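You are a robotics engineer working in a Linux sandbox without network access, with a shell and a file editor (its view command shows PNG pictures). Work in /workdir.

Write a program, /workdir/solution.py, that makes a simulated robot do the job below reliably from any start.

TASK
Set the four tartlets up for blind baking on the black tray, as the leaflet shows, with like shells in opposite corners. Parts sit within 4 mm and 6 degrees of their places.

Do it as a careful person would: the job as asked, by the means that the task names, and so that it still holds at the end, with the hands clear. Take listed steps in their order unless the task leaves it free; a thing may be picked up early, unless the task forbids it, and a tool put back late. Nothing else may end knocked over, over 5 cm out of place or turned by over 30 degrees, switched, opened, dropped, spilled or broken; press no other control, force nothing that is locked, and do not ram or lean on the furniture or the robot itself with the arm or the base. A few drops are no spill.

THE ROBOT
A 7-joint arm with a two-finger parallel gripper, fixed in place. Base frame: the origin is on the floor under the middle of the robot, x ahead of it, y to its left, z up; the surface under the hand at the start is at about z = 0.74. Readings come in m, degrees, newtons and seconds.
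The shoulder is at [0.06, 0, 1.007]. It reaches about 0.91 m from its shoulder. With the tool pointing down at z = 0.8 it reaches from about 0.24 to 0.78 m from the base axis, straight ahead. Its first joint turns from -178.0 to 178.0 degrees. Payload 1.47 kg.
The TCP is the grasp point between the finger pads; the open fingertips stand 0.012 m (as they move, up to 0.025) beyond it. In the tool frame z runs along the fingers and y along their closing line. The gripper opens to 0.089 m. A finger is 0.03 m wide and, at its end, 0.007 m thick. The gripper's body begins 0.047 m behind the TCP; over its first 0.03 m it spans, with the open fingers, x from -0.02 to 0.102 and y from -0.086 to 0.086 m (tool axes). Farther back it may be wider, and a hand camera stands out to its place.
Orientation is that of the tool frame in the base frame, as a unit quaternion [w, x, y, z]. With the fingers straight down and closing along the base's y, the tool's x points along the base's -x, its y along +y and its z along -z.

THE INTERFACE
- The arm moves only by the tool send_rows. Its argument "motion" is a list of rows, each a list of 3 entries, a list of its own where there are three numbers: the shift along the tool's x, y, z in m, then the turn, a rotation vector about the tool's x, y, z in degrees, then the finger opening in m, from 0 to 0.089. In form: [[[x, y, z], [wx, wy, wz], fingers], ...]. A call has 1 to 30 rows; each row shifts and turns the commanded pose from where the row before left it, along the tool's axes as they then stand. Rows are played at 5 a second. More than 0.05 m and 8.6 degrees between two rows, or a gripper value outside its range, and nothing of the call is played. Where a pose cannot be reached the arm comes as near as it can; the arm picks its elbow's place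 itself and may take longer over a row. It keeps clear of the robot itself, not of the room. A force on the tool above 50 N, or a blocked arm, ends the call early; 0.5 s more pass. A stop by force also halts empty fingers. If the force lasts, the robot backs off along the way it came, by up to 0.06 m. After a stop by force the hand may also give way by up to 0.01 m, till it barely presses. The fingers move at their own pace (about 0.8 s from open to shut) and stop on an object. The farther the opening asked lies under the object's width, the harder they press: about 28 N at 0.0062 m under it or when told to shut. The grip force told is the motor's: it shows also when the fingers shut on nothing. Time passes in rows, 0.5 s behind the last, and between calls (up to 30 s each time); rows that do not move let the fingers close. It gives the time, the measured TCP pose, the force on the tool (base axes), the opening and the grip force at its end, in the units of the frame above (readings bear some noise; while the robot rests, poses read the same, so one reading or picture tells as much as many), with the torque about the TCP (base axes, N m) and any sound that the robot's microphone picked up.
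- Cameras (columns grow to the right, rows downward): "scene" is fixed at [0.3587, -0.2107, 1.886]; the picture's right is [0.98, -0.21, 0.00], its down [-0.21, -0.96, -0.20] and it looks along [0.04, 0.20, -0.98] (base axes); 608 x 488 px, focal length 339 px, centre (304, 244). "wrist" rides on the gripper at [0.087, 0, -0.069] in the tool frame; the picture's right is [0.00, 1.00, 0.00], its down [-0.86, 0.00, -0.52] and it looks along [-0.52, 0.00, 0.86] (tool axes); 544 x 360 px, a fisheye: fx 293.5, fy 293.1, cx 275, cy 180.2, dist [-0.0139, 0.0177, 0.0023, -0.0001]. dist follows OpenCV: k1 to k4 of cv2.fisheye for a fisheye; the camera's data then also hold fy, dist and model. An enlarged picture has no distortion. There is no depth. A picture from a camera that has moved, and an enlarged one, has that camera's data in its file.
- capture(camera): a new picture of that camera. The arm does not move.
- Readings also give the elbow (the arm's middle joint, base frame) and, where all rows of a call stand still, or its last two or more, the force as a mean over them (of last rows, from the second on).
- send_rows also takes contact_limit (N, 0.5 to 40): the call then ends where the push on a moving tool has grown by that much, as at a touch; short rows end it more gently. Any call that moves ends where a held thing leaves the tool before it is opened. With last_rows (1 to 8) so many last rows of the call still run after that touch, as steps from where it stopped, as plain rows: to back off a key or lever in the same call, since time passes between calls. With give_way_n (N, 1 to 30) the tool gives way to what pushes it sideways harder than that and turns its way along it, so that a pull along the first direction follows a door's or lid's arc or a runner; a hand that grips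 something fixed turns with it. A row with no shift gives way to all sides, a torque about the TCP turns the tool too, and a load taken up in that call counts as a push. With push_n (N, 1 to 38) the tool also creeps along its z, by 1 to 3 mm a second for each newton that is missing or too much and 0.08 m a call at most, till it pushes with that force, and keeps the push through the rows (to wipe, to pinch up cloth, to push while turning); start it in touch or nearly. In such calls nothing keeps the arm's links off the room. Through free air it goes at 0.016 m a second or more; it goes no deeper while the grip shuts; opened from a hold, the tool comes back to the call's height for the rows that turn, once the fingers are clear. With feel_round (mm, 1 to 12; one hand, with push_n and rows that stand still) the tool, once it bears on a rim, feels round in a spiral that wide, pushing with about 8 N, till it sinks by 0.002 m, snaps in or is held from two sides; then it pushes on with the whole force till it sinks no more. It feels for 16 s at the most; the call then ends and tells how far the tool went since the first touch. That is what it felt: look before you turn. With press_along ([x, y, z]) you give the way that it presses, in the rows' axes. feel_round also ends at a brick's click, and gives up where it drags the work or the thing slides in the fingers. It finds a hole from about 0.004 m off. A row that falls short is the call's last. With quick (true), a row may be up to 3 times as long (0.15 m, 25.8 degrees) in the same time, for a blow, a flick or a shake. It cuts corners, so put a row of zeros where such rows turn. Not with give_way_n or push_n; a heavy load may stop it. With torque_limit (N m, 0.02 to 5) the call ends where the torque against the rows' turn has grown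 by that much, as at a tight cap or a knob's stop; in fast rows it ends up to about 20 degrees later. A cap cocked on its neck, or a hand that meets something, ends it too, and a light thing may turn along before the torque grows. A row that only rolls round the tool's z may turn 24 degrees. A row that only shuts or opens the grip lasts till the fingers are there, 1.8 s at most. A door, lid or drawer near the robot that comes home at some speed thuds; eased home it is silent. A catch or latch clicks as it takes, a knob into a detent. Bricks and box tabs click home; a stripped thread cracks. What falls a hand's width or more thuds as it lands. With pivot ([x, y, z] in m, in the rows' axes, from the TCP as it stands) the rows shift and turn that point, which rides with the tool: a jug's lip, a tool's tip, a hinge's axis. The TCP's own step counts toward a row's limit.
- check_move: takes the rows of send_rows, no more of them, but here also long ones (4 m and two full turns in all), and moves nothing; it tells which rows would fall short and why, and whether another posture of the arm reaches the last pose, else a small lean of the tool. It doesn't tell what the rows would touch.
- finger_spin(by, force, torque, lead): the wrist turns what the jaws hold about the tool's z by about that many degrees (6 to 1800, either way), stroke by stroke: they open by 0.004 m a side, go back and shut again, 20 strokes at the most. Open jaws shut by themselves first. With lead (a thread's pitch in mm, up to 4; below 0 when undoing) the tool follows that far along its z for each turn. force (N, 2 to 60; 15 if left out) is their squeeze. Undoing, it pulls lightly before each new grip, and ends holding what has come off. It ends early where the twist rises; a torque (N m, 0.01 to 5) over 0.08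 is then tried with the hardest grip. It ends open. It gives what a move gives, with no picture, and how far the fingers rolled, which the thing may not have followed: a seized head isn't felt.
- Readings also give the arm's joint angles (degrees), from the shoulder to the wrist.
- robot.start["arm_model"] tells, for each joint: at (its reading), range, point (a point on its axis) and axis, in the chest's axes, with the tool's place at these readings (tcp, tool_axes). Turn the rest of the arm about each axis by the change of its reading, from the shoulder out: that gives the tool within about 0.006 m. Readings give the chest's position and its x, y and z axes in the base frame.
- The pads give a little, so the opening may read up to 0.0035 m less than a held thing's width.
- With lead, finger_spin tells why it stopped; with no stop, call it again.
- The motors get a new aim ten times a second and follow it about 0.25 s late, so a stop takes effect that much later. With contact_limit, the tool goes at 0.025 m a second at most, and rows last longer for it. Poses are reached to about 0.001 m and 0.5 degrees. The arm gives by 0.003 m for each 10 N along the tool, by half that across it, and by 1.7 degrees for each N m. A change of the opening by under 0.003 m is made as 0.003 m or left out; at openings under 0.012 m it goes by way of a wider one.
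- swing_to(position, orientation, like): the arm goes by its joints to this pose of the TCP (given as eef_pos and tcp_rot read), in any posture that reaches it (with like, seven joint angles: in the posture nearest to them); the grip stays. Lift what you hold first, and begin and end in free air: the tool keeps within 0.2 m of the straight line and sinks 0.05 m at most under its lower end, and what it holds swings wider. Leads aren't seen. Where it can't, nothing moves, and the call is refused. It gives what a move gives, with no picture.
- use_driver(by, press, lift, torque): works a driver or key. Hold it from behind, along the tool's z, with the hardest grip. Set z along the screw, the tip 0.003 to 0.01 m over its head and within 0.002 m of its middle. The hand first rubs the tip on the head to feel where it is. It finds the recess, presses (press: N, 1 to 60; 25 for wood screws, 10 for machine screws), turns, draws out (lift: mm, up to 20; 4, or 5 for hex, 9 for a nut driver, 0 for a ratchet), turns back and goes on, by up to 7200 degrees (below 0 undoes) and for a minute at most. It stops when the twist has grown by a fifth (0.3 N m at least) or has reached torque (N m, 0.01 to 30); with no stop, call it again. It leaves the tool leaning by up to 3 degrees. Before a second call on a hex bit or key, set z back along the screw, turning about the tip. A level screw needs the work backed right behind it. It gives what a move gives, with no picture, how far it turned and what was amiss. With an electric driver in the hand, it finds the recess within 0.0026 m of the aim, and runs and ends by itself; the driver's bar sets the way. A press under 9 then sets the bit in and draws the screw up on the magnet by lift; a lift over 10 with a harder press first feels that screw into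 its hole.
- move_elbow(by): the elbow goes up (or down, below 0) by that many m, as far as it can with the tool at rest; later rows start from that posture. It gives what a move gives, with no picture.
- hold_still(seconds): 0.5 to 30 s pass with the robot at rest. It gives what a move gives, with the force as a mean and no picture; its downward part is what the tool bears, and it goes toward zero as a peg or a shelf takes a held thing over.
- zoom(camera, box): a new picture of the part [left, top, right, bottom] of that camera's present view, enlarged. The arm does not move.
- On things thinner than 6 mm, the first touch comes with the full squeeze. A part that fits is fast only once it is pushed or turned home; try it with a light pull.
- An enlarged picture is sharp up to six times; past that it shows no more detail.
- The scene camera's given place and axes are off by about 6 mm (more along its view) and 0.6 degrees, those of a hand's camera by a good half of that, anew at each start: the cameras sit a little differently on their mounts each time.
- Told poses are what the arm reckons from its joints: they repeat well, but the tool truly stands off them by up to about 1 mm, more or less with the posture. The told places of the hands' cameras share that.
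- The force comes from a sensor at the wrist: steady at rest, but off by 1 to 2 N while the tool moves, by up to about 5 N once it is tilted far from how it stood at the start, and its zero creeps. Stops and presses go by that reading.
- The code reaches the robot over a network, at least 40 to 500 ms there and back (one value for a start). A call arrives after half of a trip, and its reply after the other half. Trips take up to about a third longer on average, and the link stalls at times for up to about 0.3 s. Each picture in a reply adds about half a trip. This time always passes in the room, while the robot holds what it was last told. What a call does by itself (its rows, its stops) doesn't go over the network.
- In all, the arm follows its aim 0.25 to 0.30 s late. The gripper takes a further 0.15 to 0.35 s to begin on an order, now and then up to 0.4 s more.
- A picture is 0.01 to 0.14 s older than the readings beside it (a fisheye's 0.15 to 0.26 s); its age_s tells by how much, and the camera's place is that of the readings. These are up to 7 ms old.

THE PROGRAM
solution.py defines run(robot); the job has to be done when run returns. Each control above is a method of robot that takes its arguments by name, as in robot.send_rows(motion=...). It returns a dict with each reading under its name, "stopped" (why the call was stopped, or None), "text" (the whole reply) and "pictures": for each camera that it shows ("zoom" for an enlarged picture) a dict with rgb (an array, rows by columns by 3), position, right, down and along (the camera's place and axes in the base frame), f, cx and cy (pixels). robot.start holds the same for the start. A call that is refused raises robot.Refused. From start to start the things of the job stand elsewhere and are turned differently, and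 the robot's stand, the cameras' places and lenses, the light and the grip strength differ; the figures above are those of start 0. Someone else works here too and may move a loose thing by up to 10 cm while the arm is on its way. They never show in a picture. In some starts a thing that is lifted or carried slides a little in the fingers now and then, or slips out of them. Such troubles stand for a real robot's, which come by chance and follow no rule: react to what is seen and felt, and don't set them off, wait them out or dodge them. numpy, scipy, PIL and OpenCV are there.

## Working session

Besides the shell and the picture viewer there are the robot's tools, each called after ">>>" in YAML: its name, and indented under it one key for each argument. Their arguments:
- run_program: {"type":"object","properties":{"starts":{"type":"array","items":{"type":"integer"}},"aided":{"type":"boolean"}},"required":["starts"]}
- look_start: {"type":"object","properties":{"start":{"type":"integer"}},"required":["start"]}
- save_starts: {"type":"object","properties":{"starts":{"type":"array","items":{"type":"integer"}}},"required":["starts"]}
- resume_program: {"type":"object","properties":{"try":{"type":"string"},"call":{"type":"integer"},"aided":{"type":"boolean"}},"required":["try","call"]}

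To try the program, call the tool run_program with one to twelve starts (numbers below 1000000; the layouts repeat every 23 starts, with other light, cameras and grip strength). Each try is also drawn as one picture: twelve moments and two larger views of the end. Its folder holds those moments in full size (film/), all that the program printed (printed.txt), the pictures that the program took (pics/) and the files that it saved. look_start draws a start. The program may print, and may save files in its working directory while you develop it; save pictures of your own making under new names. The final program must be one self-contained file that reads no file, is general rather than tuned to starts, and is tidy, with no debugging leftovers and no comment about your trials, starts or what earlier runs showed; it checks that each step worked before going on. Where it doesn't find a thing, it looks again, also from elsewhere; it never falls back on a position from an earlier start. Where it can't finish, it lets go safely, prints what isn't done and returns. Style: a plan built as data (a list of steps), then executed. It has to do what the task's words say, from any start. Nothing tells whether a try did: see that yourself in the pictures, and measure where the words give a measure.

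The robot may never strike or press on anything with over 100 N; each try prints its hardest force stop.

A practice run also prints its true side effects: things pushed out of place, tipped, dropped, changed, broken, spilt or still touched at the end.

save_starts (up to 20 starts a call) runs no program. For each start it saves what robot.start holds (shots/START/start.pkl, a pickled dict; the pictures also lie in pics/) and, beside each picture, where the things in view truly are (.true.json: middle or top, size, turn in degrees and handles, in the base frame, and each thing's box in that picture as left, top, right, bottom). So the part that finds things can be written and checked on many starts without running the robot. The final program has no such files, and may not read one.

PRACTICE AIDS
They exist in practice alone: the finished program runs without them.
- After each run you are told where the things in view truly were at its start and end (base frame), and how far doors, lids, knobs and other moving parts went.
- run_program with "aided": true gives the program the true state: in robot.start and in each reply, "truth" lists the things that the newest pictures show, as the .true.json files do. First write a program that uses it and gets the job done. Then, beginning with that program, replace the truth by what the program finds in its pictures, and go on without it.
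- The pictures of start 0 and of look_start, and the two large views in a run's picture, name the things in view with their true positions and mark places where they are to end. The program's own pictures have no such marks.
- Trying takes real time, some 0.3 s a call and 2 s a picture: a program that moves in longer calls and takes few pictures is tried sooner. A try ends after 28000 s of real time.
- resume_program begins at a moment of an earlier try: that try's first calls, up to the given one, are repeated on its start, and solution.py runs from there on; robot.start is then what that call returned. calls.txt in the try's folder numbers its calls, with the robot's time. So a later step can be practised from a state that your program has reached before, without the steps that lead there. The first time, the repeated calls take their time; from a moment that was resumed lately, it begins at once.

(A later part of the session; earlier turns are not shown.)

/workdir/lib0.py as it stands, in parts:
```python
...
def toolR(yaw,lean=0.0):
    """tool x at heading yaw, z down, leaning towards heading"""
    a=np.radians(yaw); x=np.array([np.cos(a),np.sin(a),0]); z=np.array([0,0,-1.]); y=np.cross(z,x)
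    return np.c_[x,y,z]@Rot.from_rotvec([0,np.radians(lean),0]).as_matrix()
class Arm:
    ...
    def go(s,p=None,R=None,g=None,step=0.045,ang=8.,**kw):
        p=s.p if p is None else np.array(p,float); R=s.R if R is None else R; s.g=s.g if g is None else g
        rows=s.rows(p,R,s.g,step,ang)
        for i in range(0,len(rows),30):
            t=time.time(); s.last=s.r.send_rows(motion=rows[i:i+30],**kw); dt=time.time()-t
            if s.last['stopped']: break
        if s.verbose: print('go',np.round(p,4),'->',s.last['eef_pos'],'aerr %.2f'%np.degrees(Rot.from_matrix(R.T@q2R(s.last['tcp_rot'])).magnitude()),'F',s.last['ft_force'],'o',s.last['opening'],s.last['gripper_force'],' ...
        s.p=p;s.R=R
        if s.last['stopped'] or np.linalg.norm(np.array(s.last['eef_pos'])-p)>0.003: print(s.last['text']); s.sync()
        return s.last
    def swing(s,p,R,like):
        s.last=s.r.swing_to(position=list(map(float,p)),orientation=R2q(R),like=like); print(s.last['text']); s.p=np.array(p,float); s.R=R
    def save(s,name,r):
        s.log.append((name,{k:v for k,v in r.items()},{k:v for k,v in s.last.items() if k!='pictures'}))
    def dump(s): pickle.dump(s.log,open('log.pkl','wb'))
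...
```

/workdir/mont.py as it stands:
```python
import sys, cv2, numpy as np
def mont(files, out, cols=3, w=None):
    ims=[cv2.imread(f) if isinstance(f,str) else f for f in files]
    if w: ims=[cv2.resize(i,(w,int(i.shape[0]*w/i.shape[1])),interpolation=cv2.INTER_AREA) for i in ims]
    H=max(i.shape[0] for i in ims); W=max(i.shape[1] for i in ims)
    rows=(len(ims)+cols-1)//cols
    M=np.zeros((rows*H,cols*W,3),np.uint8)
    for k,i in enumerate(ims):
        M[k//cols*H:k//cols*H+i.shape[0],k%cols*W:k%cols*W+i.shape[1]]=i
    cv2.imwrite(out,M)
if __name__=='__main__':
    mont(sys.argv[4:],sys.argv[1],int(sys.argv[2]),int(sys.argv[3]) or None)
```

View /workdir/tmp/a.png

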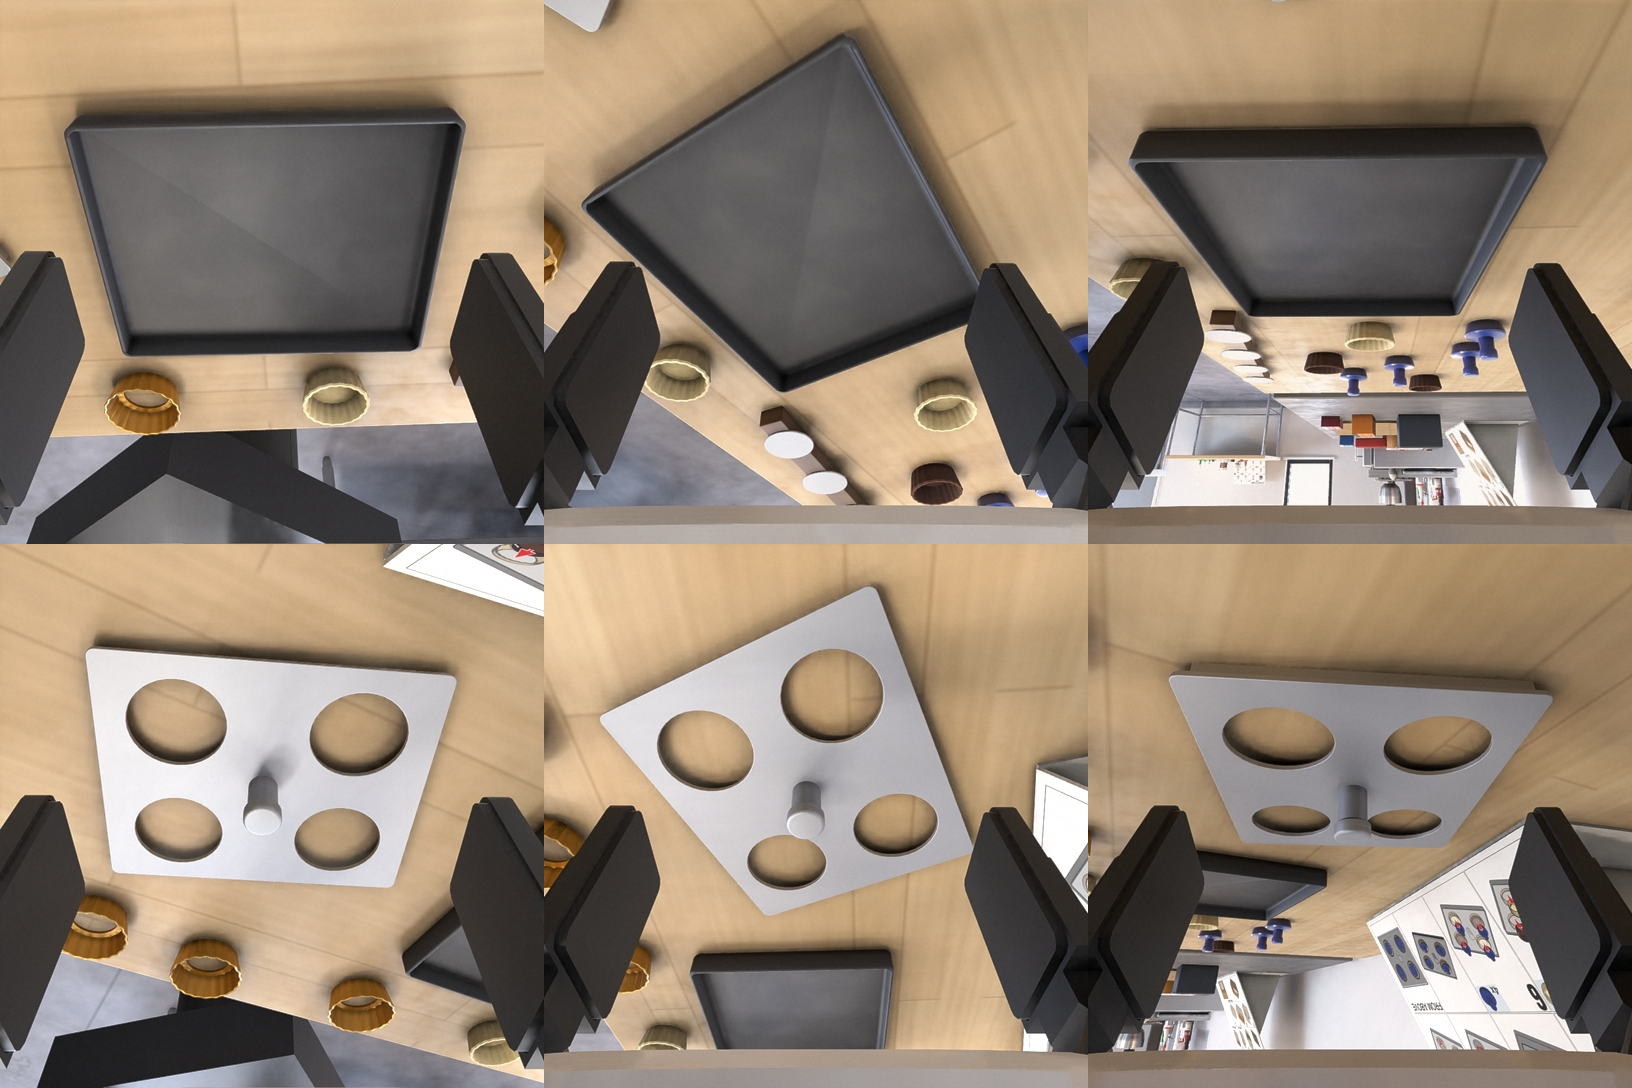

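```bash
cd /workdir; cat > meas.py <<'EOF'
import numpy as np, cv2, pickle
from scipy.spatial.transform import Rotation as Rot
from scipy.optimize import least_squares
from scipy import ndimage as ndi
class Cam:
    def __init__(s,p):
        s.p=p; s.rgb=p['rgb']; s.A=np.array([p['right'],p['down'],p['along']],float).T; s.c=np.array(p['position'],float)
        s.im=cv2.GaussianBlur(s.rgb.astype(np.float32),(0,0),0.8)
    def pose(s,off):
        return s.c+s.A@off[:3], s.A@Rot.from_rotvec(off[3:]).as_matrix()
    def proj(s,P,off=np.zeros(6)):
        c,A=s.pose(off); v=(P-c)@A
        return np.c_[s.p['f']*v[:,0]/v[:,2]+s.p['cx'], s.p['f']*v[:,1]/v[:,2]+s.p['cy']]
def circ(c,r,n=60,a0=0,a1=360):
    a=np.radians(np.linspace(a0,a1,n,endpoint=False)); P=np.c_[c[0]+r*np.cos(a),c[1]+r*np.sin(a),c[2]+0*a]
    return P,np.c_[-np.sin(a),np.cos(a),0*a]
def seg(a,b,n=30):
    a=np.array(a,float);b=np.array(b,float);t=np.linspace(0,1,n)[:,None]
    return a+(b-a)*t,np.tile((b-a)/np.linalg.norm(b-a),(n,1))
def rect(L,W,z,m=0.008,n=30):
    l,w=L/2,W/2
    return cat([seg([-l+m,-w,z],[l-m,-w,z],n),seg([l,-w+m,z],[l,w-m,z],n),seg([l-m,w,z],[-l+m,w,z],n),seg([-l,w-m,z],[-l,-w+m,z],n)])
def cat(l): return np.vstack([a for a,b in l]),np.vstack([b for a,b in l])
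def place(PT,x,y,yaw):
    R=Rot.from_rotvec([0,0,yaw]).as_matrix(); return PT[0]@R.T+[x,y,0],PT[1]@R.T
def edges(cam,P,T,off,k,half=0.0):
    u=cam.proj(P,off); t=cam.proj(P+T*1e-4,off)-u; t/=np.linalg.norm(t,axis=1)[:,None]; n=np.c_[t[:,1],-t[:,0]]
    s=np.arange(-k-1,k+1.01,0.5); g=u[:,None,:]+n[:,None,:]*s[None,:,None]-half
    v=sum(cv2.remap(cam.im,(g[...,0]+j*t[:,:1]).astype(np.float32),(g[...,1]+j*t[:,1:]).astype(np.float32),cv2.INTER_LINEAR,borderMode=cv2.BORDER_REPLICATE) for j in(-1.5,0,1.5))/3
    d=np.linalg.norm(v[:,2:]-v[:,:-2],axis=2); s=s[1:-1]
    i=np.clip(np.argmax(d[:,1:-1],1)+1,1,d.shape[1]-2); r=np.arange(len(i)); a,b,c=d[r,i-1],d[r,i],d[r,i+1]
    o=s[i]+0.5*np.clip(0.5*(a-c)/np.minimum(a-2*b+c,-1e-6),-1,1)
    H,W=cam.rgb.shape[:2]
    ok=(b>4)&(b>=a)&(b>=c)&(u[:,0]>3)&(u[:,0]<W-3)&(u[:,1]>3)&(u[:,1]<H-3)
    return u+n*o[:,None],n,ok
def fit(cams,model,x0,free,ks=(12,8,5,3,3),half=0.5):
    x=dict(x0)
    def off(x): return np.array([x.get(k,0) for k in('t0','t1','t2','r0','r1','r2')])
    for k in ks:
        obs=[edges(c,*model(x,c,i),off(x),k,half) for i,c in enumerate(cams)]
        def res(v):
            y=dict(x); y.update(zip(free,v))
            return np.concatenate([(((c.proj(model(y,c,i)[0],off(y))-e)*n).sum(1))[ok] for i,(c,(e,n,ok)) in enumerate(zip(cams,obs))])
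        r=least_squares(res,[x.get(f,0) for f in free],loss='cauchy',f_scale=max(k/5,.5),x_scale=1e-3)
        x.update(zip(free,r.x))
    print('med res',np.median(np.abs(r.fun)),len(r.fun),{k:round(x[k]*1000,2) for k in free})
    return x,off(x)
def draw(cam,PT,off,sc=1,half=0.5):
    im=cv2.resize(cam.rgb[...,::-1].copy(),None,fx=sc,fy=sc,interpolation=cv2.INTER_CUBIC)
    for u in (cam.proj(PT[0],off)-half+0.5)*sc-0.5:
        if np.abs(u).max()<5000: cv2.circle(im,(int(round(u[0])),int(round(u[1]))),0 if sc==1 else 1,(0,0,255),-1)
    return im
def load(run,name):
    return [Cam(list(r['pictures'].values())[0]) for n,r,l in pickle.load(open(f'runs/{run}/log.pkl','rb')) if n==name]
EOF
cat > m1.py <<'EOF'
from meas import *; from mont import mont
cams=load('005_start2','frame')
def model(x,c,i):
    l=[rect(x['L'],x['W'],x['z'])]+[circ([sx*x['hx'],sy*x['hy'],x['z']],x['r'],40) for sx in(-1,1) for sy in(-1,1)]
    return place(cat(l),x['x'],x['y'],x['a'])
x=dict(x=.246,y=.549,a=np.radians(-23),z=.748,L=.197,W=.167,hx=.05,hy=.042,r=.0265)
for half in (0,0.5):
  x,off=fit(cams,model,x,['x','y','a','z','L','W','hx','hy','r','t0','t1','t2','r0','r1','r2'],ks=(20,14,8,5,3,3),half=half)
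pickle.dump((x,off),open('tmp/f2.pkl','wb'))
mont([draw(c,model(x,c,0),off) for c in cams[1:7:2]],'tmp/a.png',3)
EOF
python3 m1.py
```

```text
med res 0.1942196561300706 1939 {'x': np.float64(245.0), 'y': np.float64(549.4), 'a': np.float64(-407.05), 'z': np.float64(748.58), 'L': np.float64(196.75), 'W': np.float64(167.03), 'hx': np.float64(52.0), 'hy': np.float64(41.01), 'r': np.float64(28.12), 't0': np.float64(0.19), 't1': np.float64(4.66), 't2': np.float64(1.23), 'r0': np.float64(-2.88), 'r1': np.float64(8.27), 'r2': np.float64(-5.7)}
med res 0.19295823054191547 1942 {'x': np.float64(245.0), 'y': np.float64(549.39), 'a': np.float64(-406.06), 'z': np.float64(748.6), 'L': np.float64(196.78), 'W': np.float64(167.05), 'hx': np.float64(52.01), 'hy': np.float64(41.01), 'r': np.float64(28.12), 't0': np.float64(-0.1), 't1': np.float64(4.58), 't2': np.float64(1.2), 'r0': np.float64(-2.13), 'r1': np.float64(8.14), 'r2': np.float64(-6.41)}
```

View /workdir/tmp/a.png

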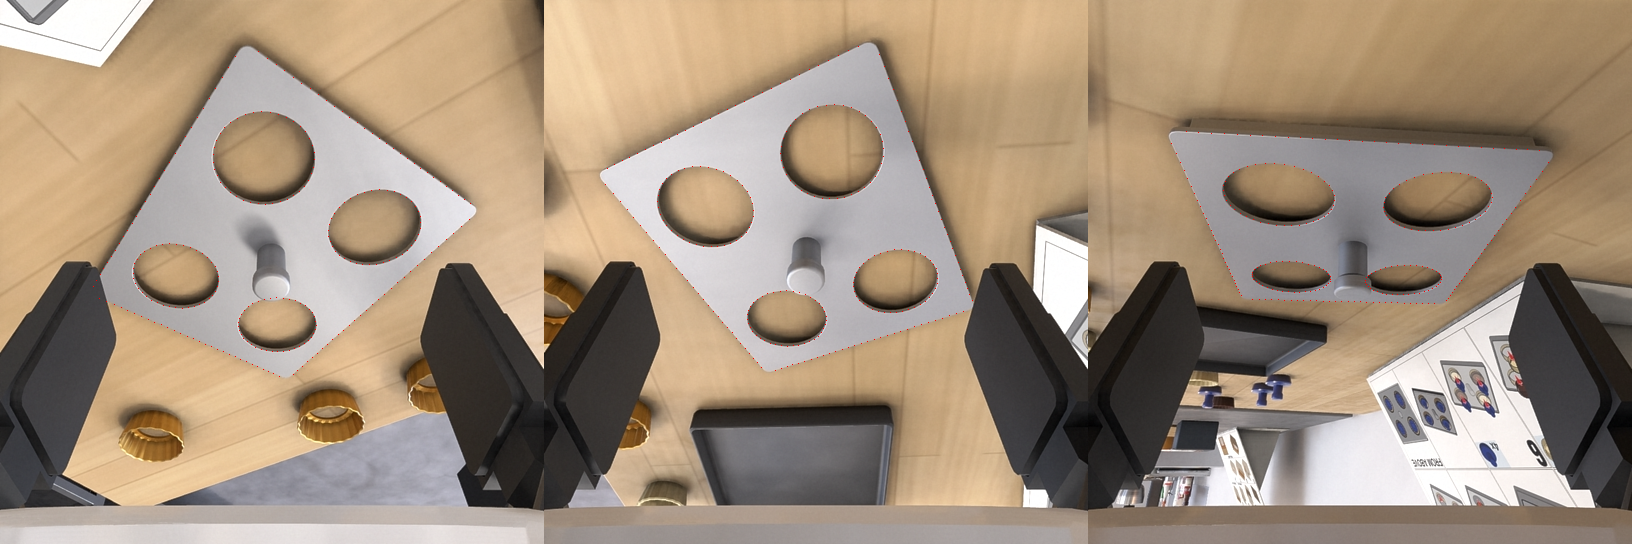

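```bash
cd /workdir; sed -i 's/round(x\[k\]\*1000,2)/float(round(x[k]*1000,2))/' meas.py; cat > m2.py <<'EOF'
from meas import *; from mont import mont
R='004_start0'
fr=load(R,'frame'); di=load(R,'disc'); ti=load(R,'tin')[:2]; cams=fr+di+ti
def model(x,c,i):
    if i<3:
        l=[rect(.197,.167,x['z'])]+[circ([sx*.052,sy*.041,x['z']],.0281,40) for sx in(-1,1) for sy in(-1,1)]
        return place(cat(l),x['x'],x['y'],x['a'])
    if i<6: return circ([x['dx'],x['dy'],x['dz']],x['dr'],200)
    return circ([x['tx'],x['ty'],x['tz']],x['tr'],200)
x=dict(x=.664,y=.392,a=np.radians(-160),z=.749,dx=.457,dy=-.119,dz=.7556,dr=.022,tx=.427,ty=.19,tz=.7415,tr=.018)
x,off=fit(cams,model,x,list(x)+['t0','t1','t2','r0','r1','r2'],ks=(30,20,14,8,5,3,3))
pickle.dump((x,off),open('tmp/f0.pkl','wb'))
# profile views: picture mapped on the vertical plane through the axis, facing the camera
def prof(c,ctr,sc=8000):
    d=c.c-[*ctr,0]; d[2]=0; d/=np.linalg.norm(d); e=np.array([-d[1],d[0],0])
    r,z=np.meshgrid(np.arange(-.035,.035,1/sc),np.arange(.80,.71,-1/sc))
    P=np.array([*ctr,0])+r.reshape(-1,1)*e+z.reshape(-1,1)*[0,0,1]
    u=(c.proj(P,off)-.5).astype(np.float32).reshape(*r.shape,2)
    return cv2.remap(c.rgb[...,::-1].copy(),u[...,0],u[...,1],cv2.INTER_CUBIC)
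def rev(name,ctr,rings,free,ks=(14,8,5,3,3),views=(0,1,2)):
    cs=[load(R,name)[v] for v in views]
    def m(y,c,i):
        l=[]
        for k,(r,z,a0,a1,vs) in enumerate(rings):
            if views[i] in vs: l.append(circ([y['x'],y['y'],y[f'z{k}']],y[f'r{k}_'],int((a1-a0)/2),a0,a1))
        return cat(l)
    y={k:x[k] for k in('t0','t1','t2','r0','r1','r2')}; y.update(x=ctr[0],y=ctr[1])
    for k,r in enumerate(rings): y[f'r{k}_']=r[0]; y[f'z{k}']=r[1]
    print(name); y,_=fit(cs,m,y,['x','y']+[f'{a}{k}{b}' for k in range(len(rings)) for a,b in(('r','_'),('z','')) if f'{a}{k}' not in free],ks=ks)
    return [draw(c,m(y,c,i),off) for i,c in enumerate(cs)]
ims=[]
ims+=rev('tin',[x['tx'],x['ty']],[(.0285,.758,0,360,(0,1,2)),(.024,.74,-60,60,(2,)),(.018,.7415,90,270,(0,1))],['z1'],ks=(6,4,3))[1:]
ims+=rev('plain',[.594,-.157],[(.0255,.758,0,360,(0,1,2)),(.0215,.74,-60,60,(2,))],['z1'],ks=(8,6,4,3))[1:]
ims+=rev('weight',[.535,-.252],[(.0205,.749,-130,130,(0,1,2)),(.018,.74,-60,60,(2,)),(.009,.773,100,260,(0,1,2))],['z1'],ks=(10,8,6,4,3))[1:]
mont(ims,'tmp/a.png',3)
EOF
python3 m2.py
```

```text
med res 0.3173144911808897 1740 {'x': 664.72, 'y': 390.33, 'a': -2800.67, 'z': 747.99, 'dx': 456.14, 'dy': -120.33, 'dz': 754.44, 'dr': 21.88, 'tx': 427.28, 'ty': 188.28, 'tz': 741.18, 'tr': 17.95, 't0': 1.66, 't1': 3.03, 't2': -4.2, 'r0': 0.91, 'r1': -4.78, 'r2': 8.91}
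tin
med res 0.7733846983065225 717 {'x': 427.18, 'y': 188.27, 'r0_': 28.23, 'z0': 756.71, 'r1_': 26.29, 'r2_': 17.93, 'z2': 741.04}
plain
med res 1.1034262093069007 518 {'x': 594.28, 'y': -158.5, 'r0_': 25.07, 'z0': 756.82, 'r1_': 22.7}
weight
med res 0.385473379467504 628 {'x': 534.85, 'y': -253.68, 'r0_': 20.43, 'z0': 749.82, 'r1_': 17.92, 'r2_': 7.67, 'z2': 772.73}
```

View /workdir/tmp/a.png

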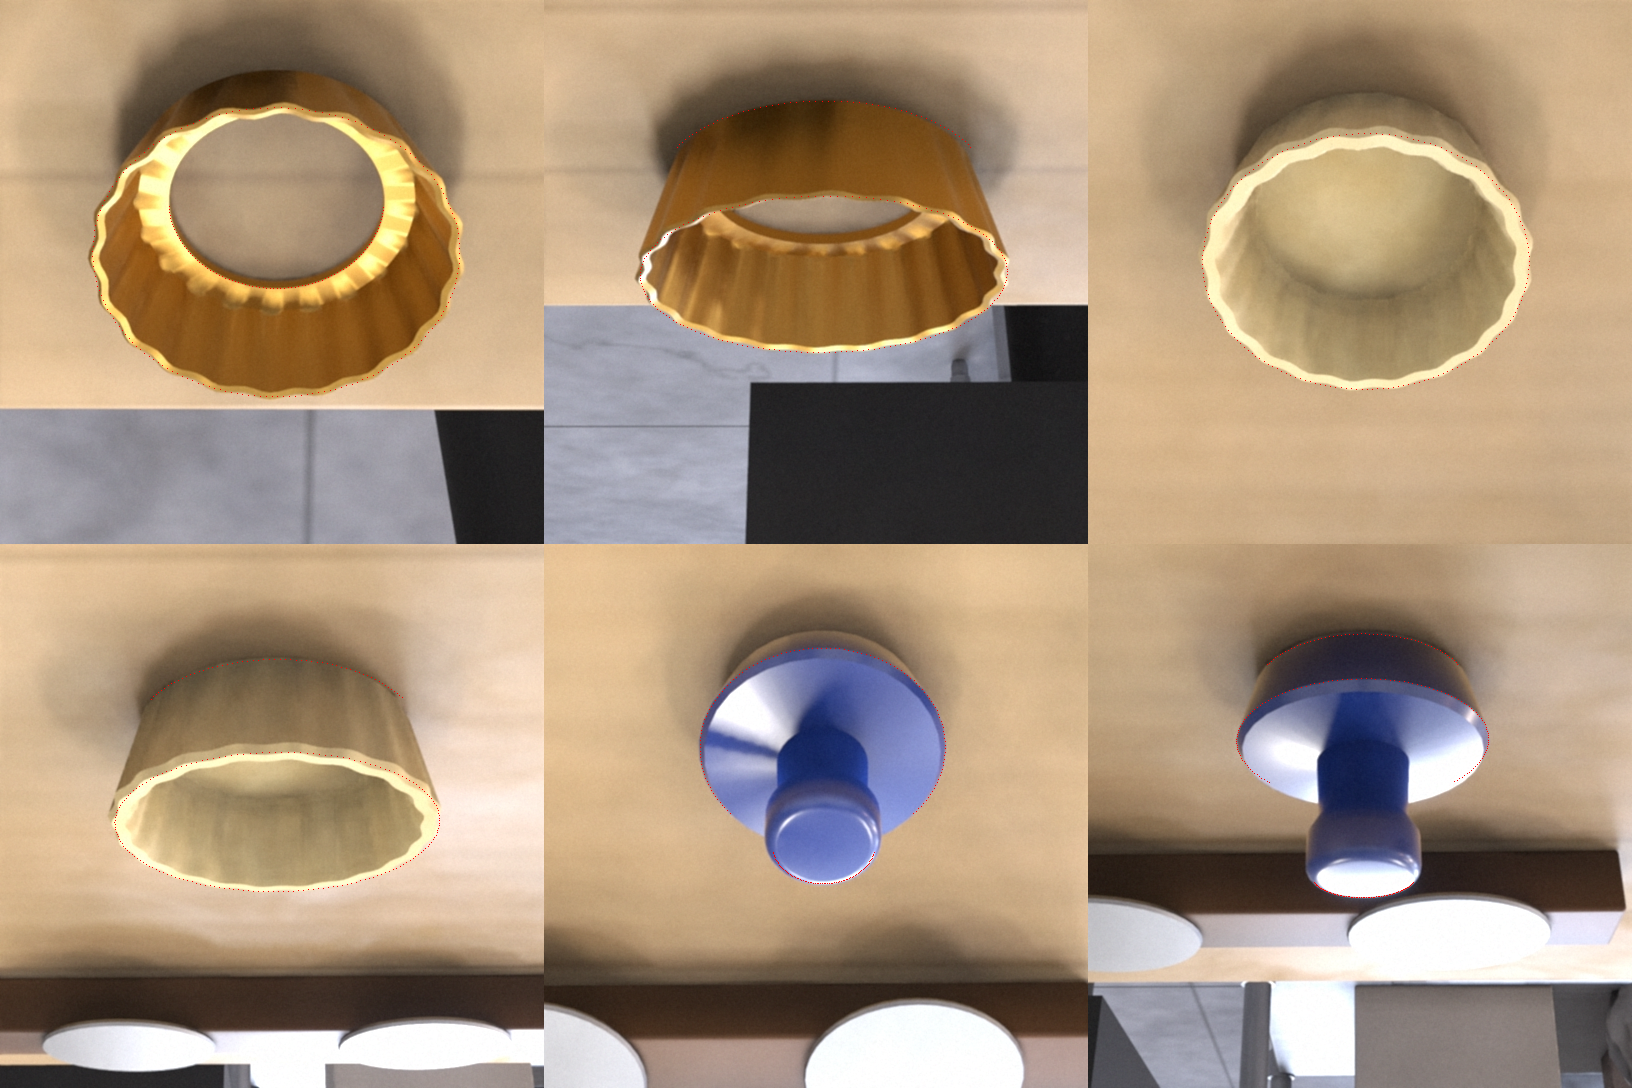

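```bash
cd /workdir
sed -i "s/; print(s.last\['text'\]); s.p=np.array/; s.p=np.array/" lib0.py
cat lib0.py > solution.py; cat >> solution.py <<'EOF'
def run(robot):
    a=Arm(robot); a.verbose=False
    for h in (-45,-10,25,60,95):
        p=[0.06+0.5*np.cos(np.radians(h)),0.5*np.sin(np.radians(h)),1.12]
        a.swing(p,toolR(h,35),[h,0,0,120,0,30,0]); a.go()
        a.save('w',robot.capture(camera='wrist'))
        if h==-45: print(a.last['joint angles'])
    a.save('s',robot.capture(camera='scene'))
    a.dump()
EOF
```

```text
(no output)
```

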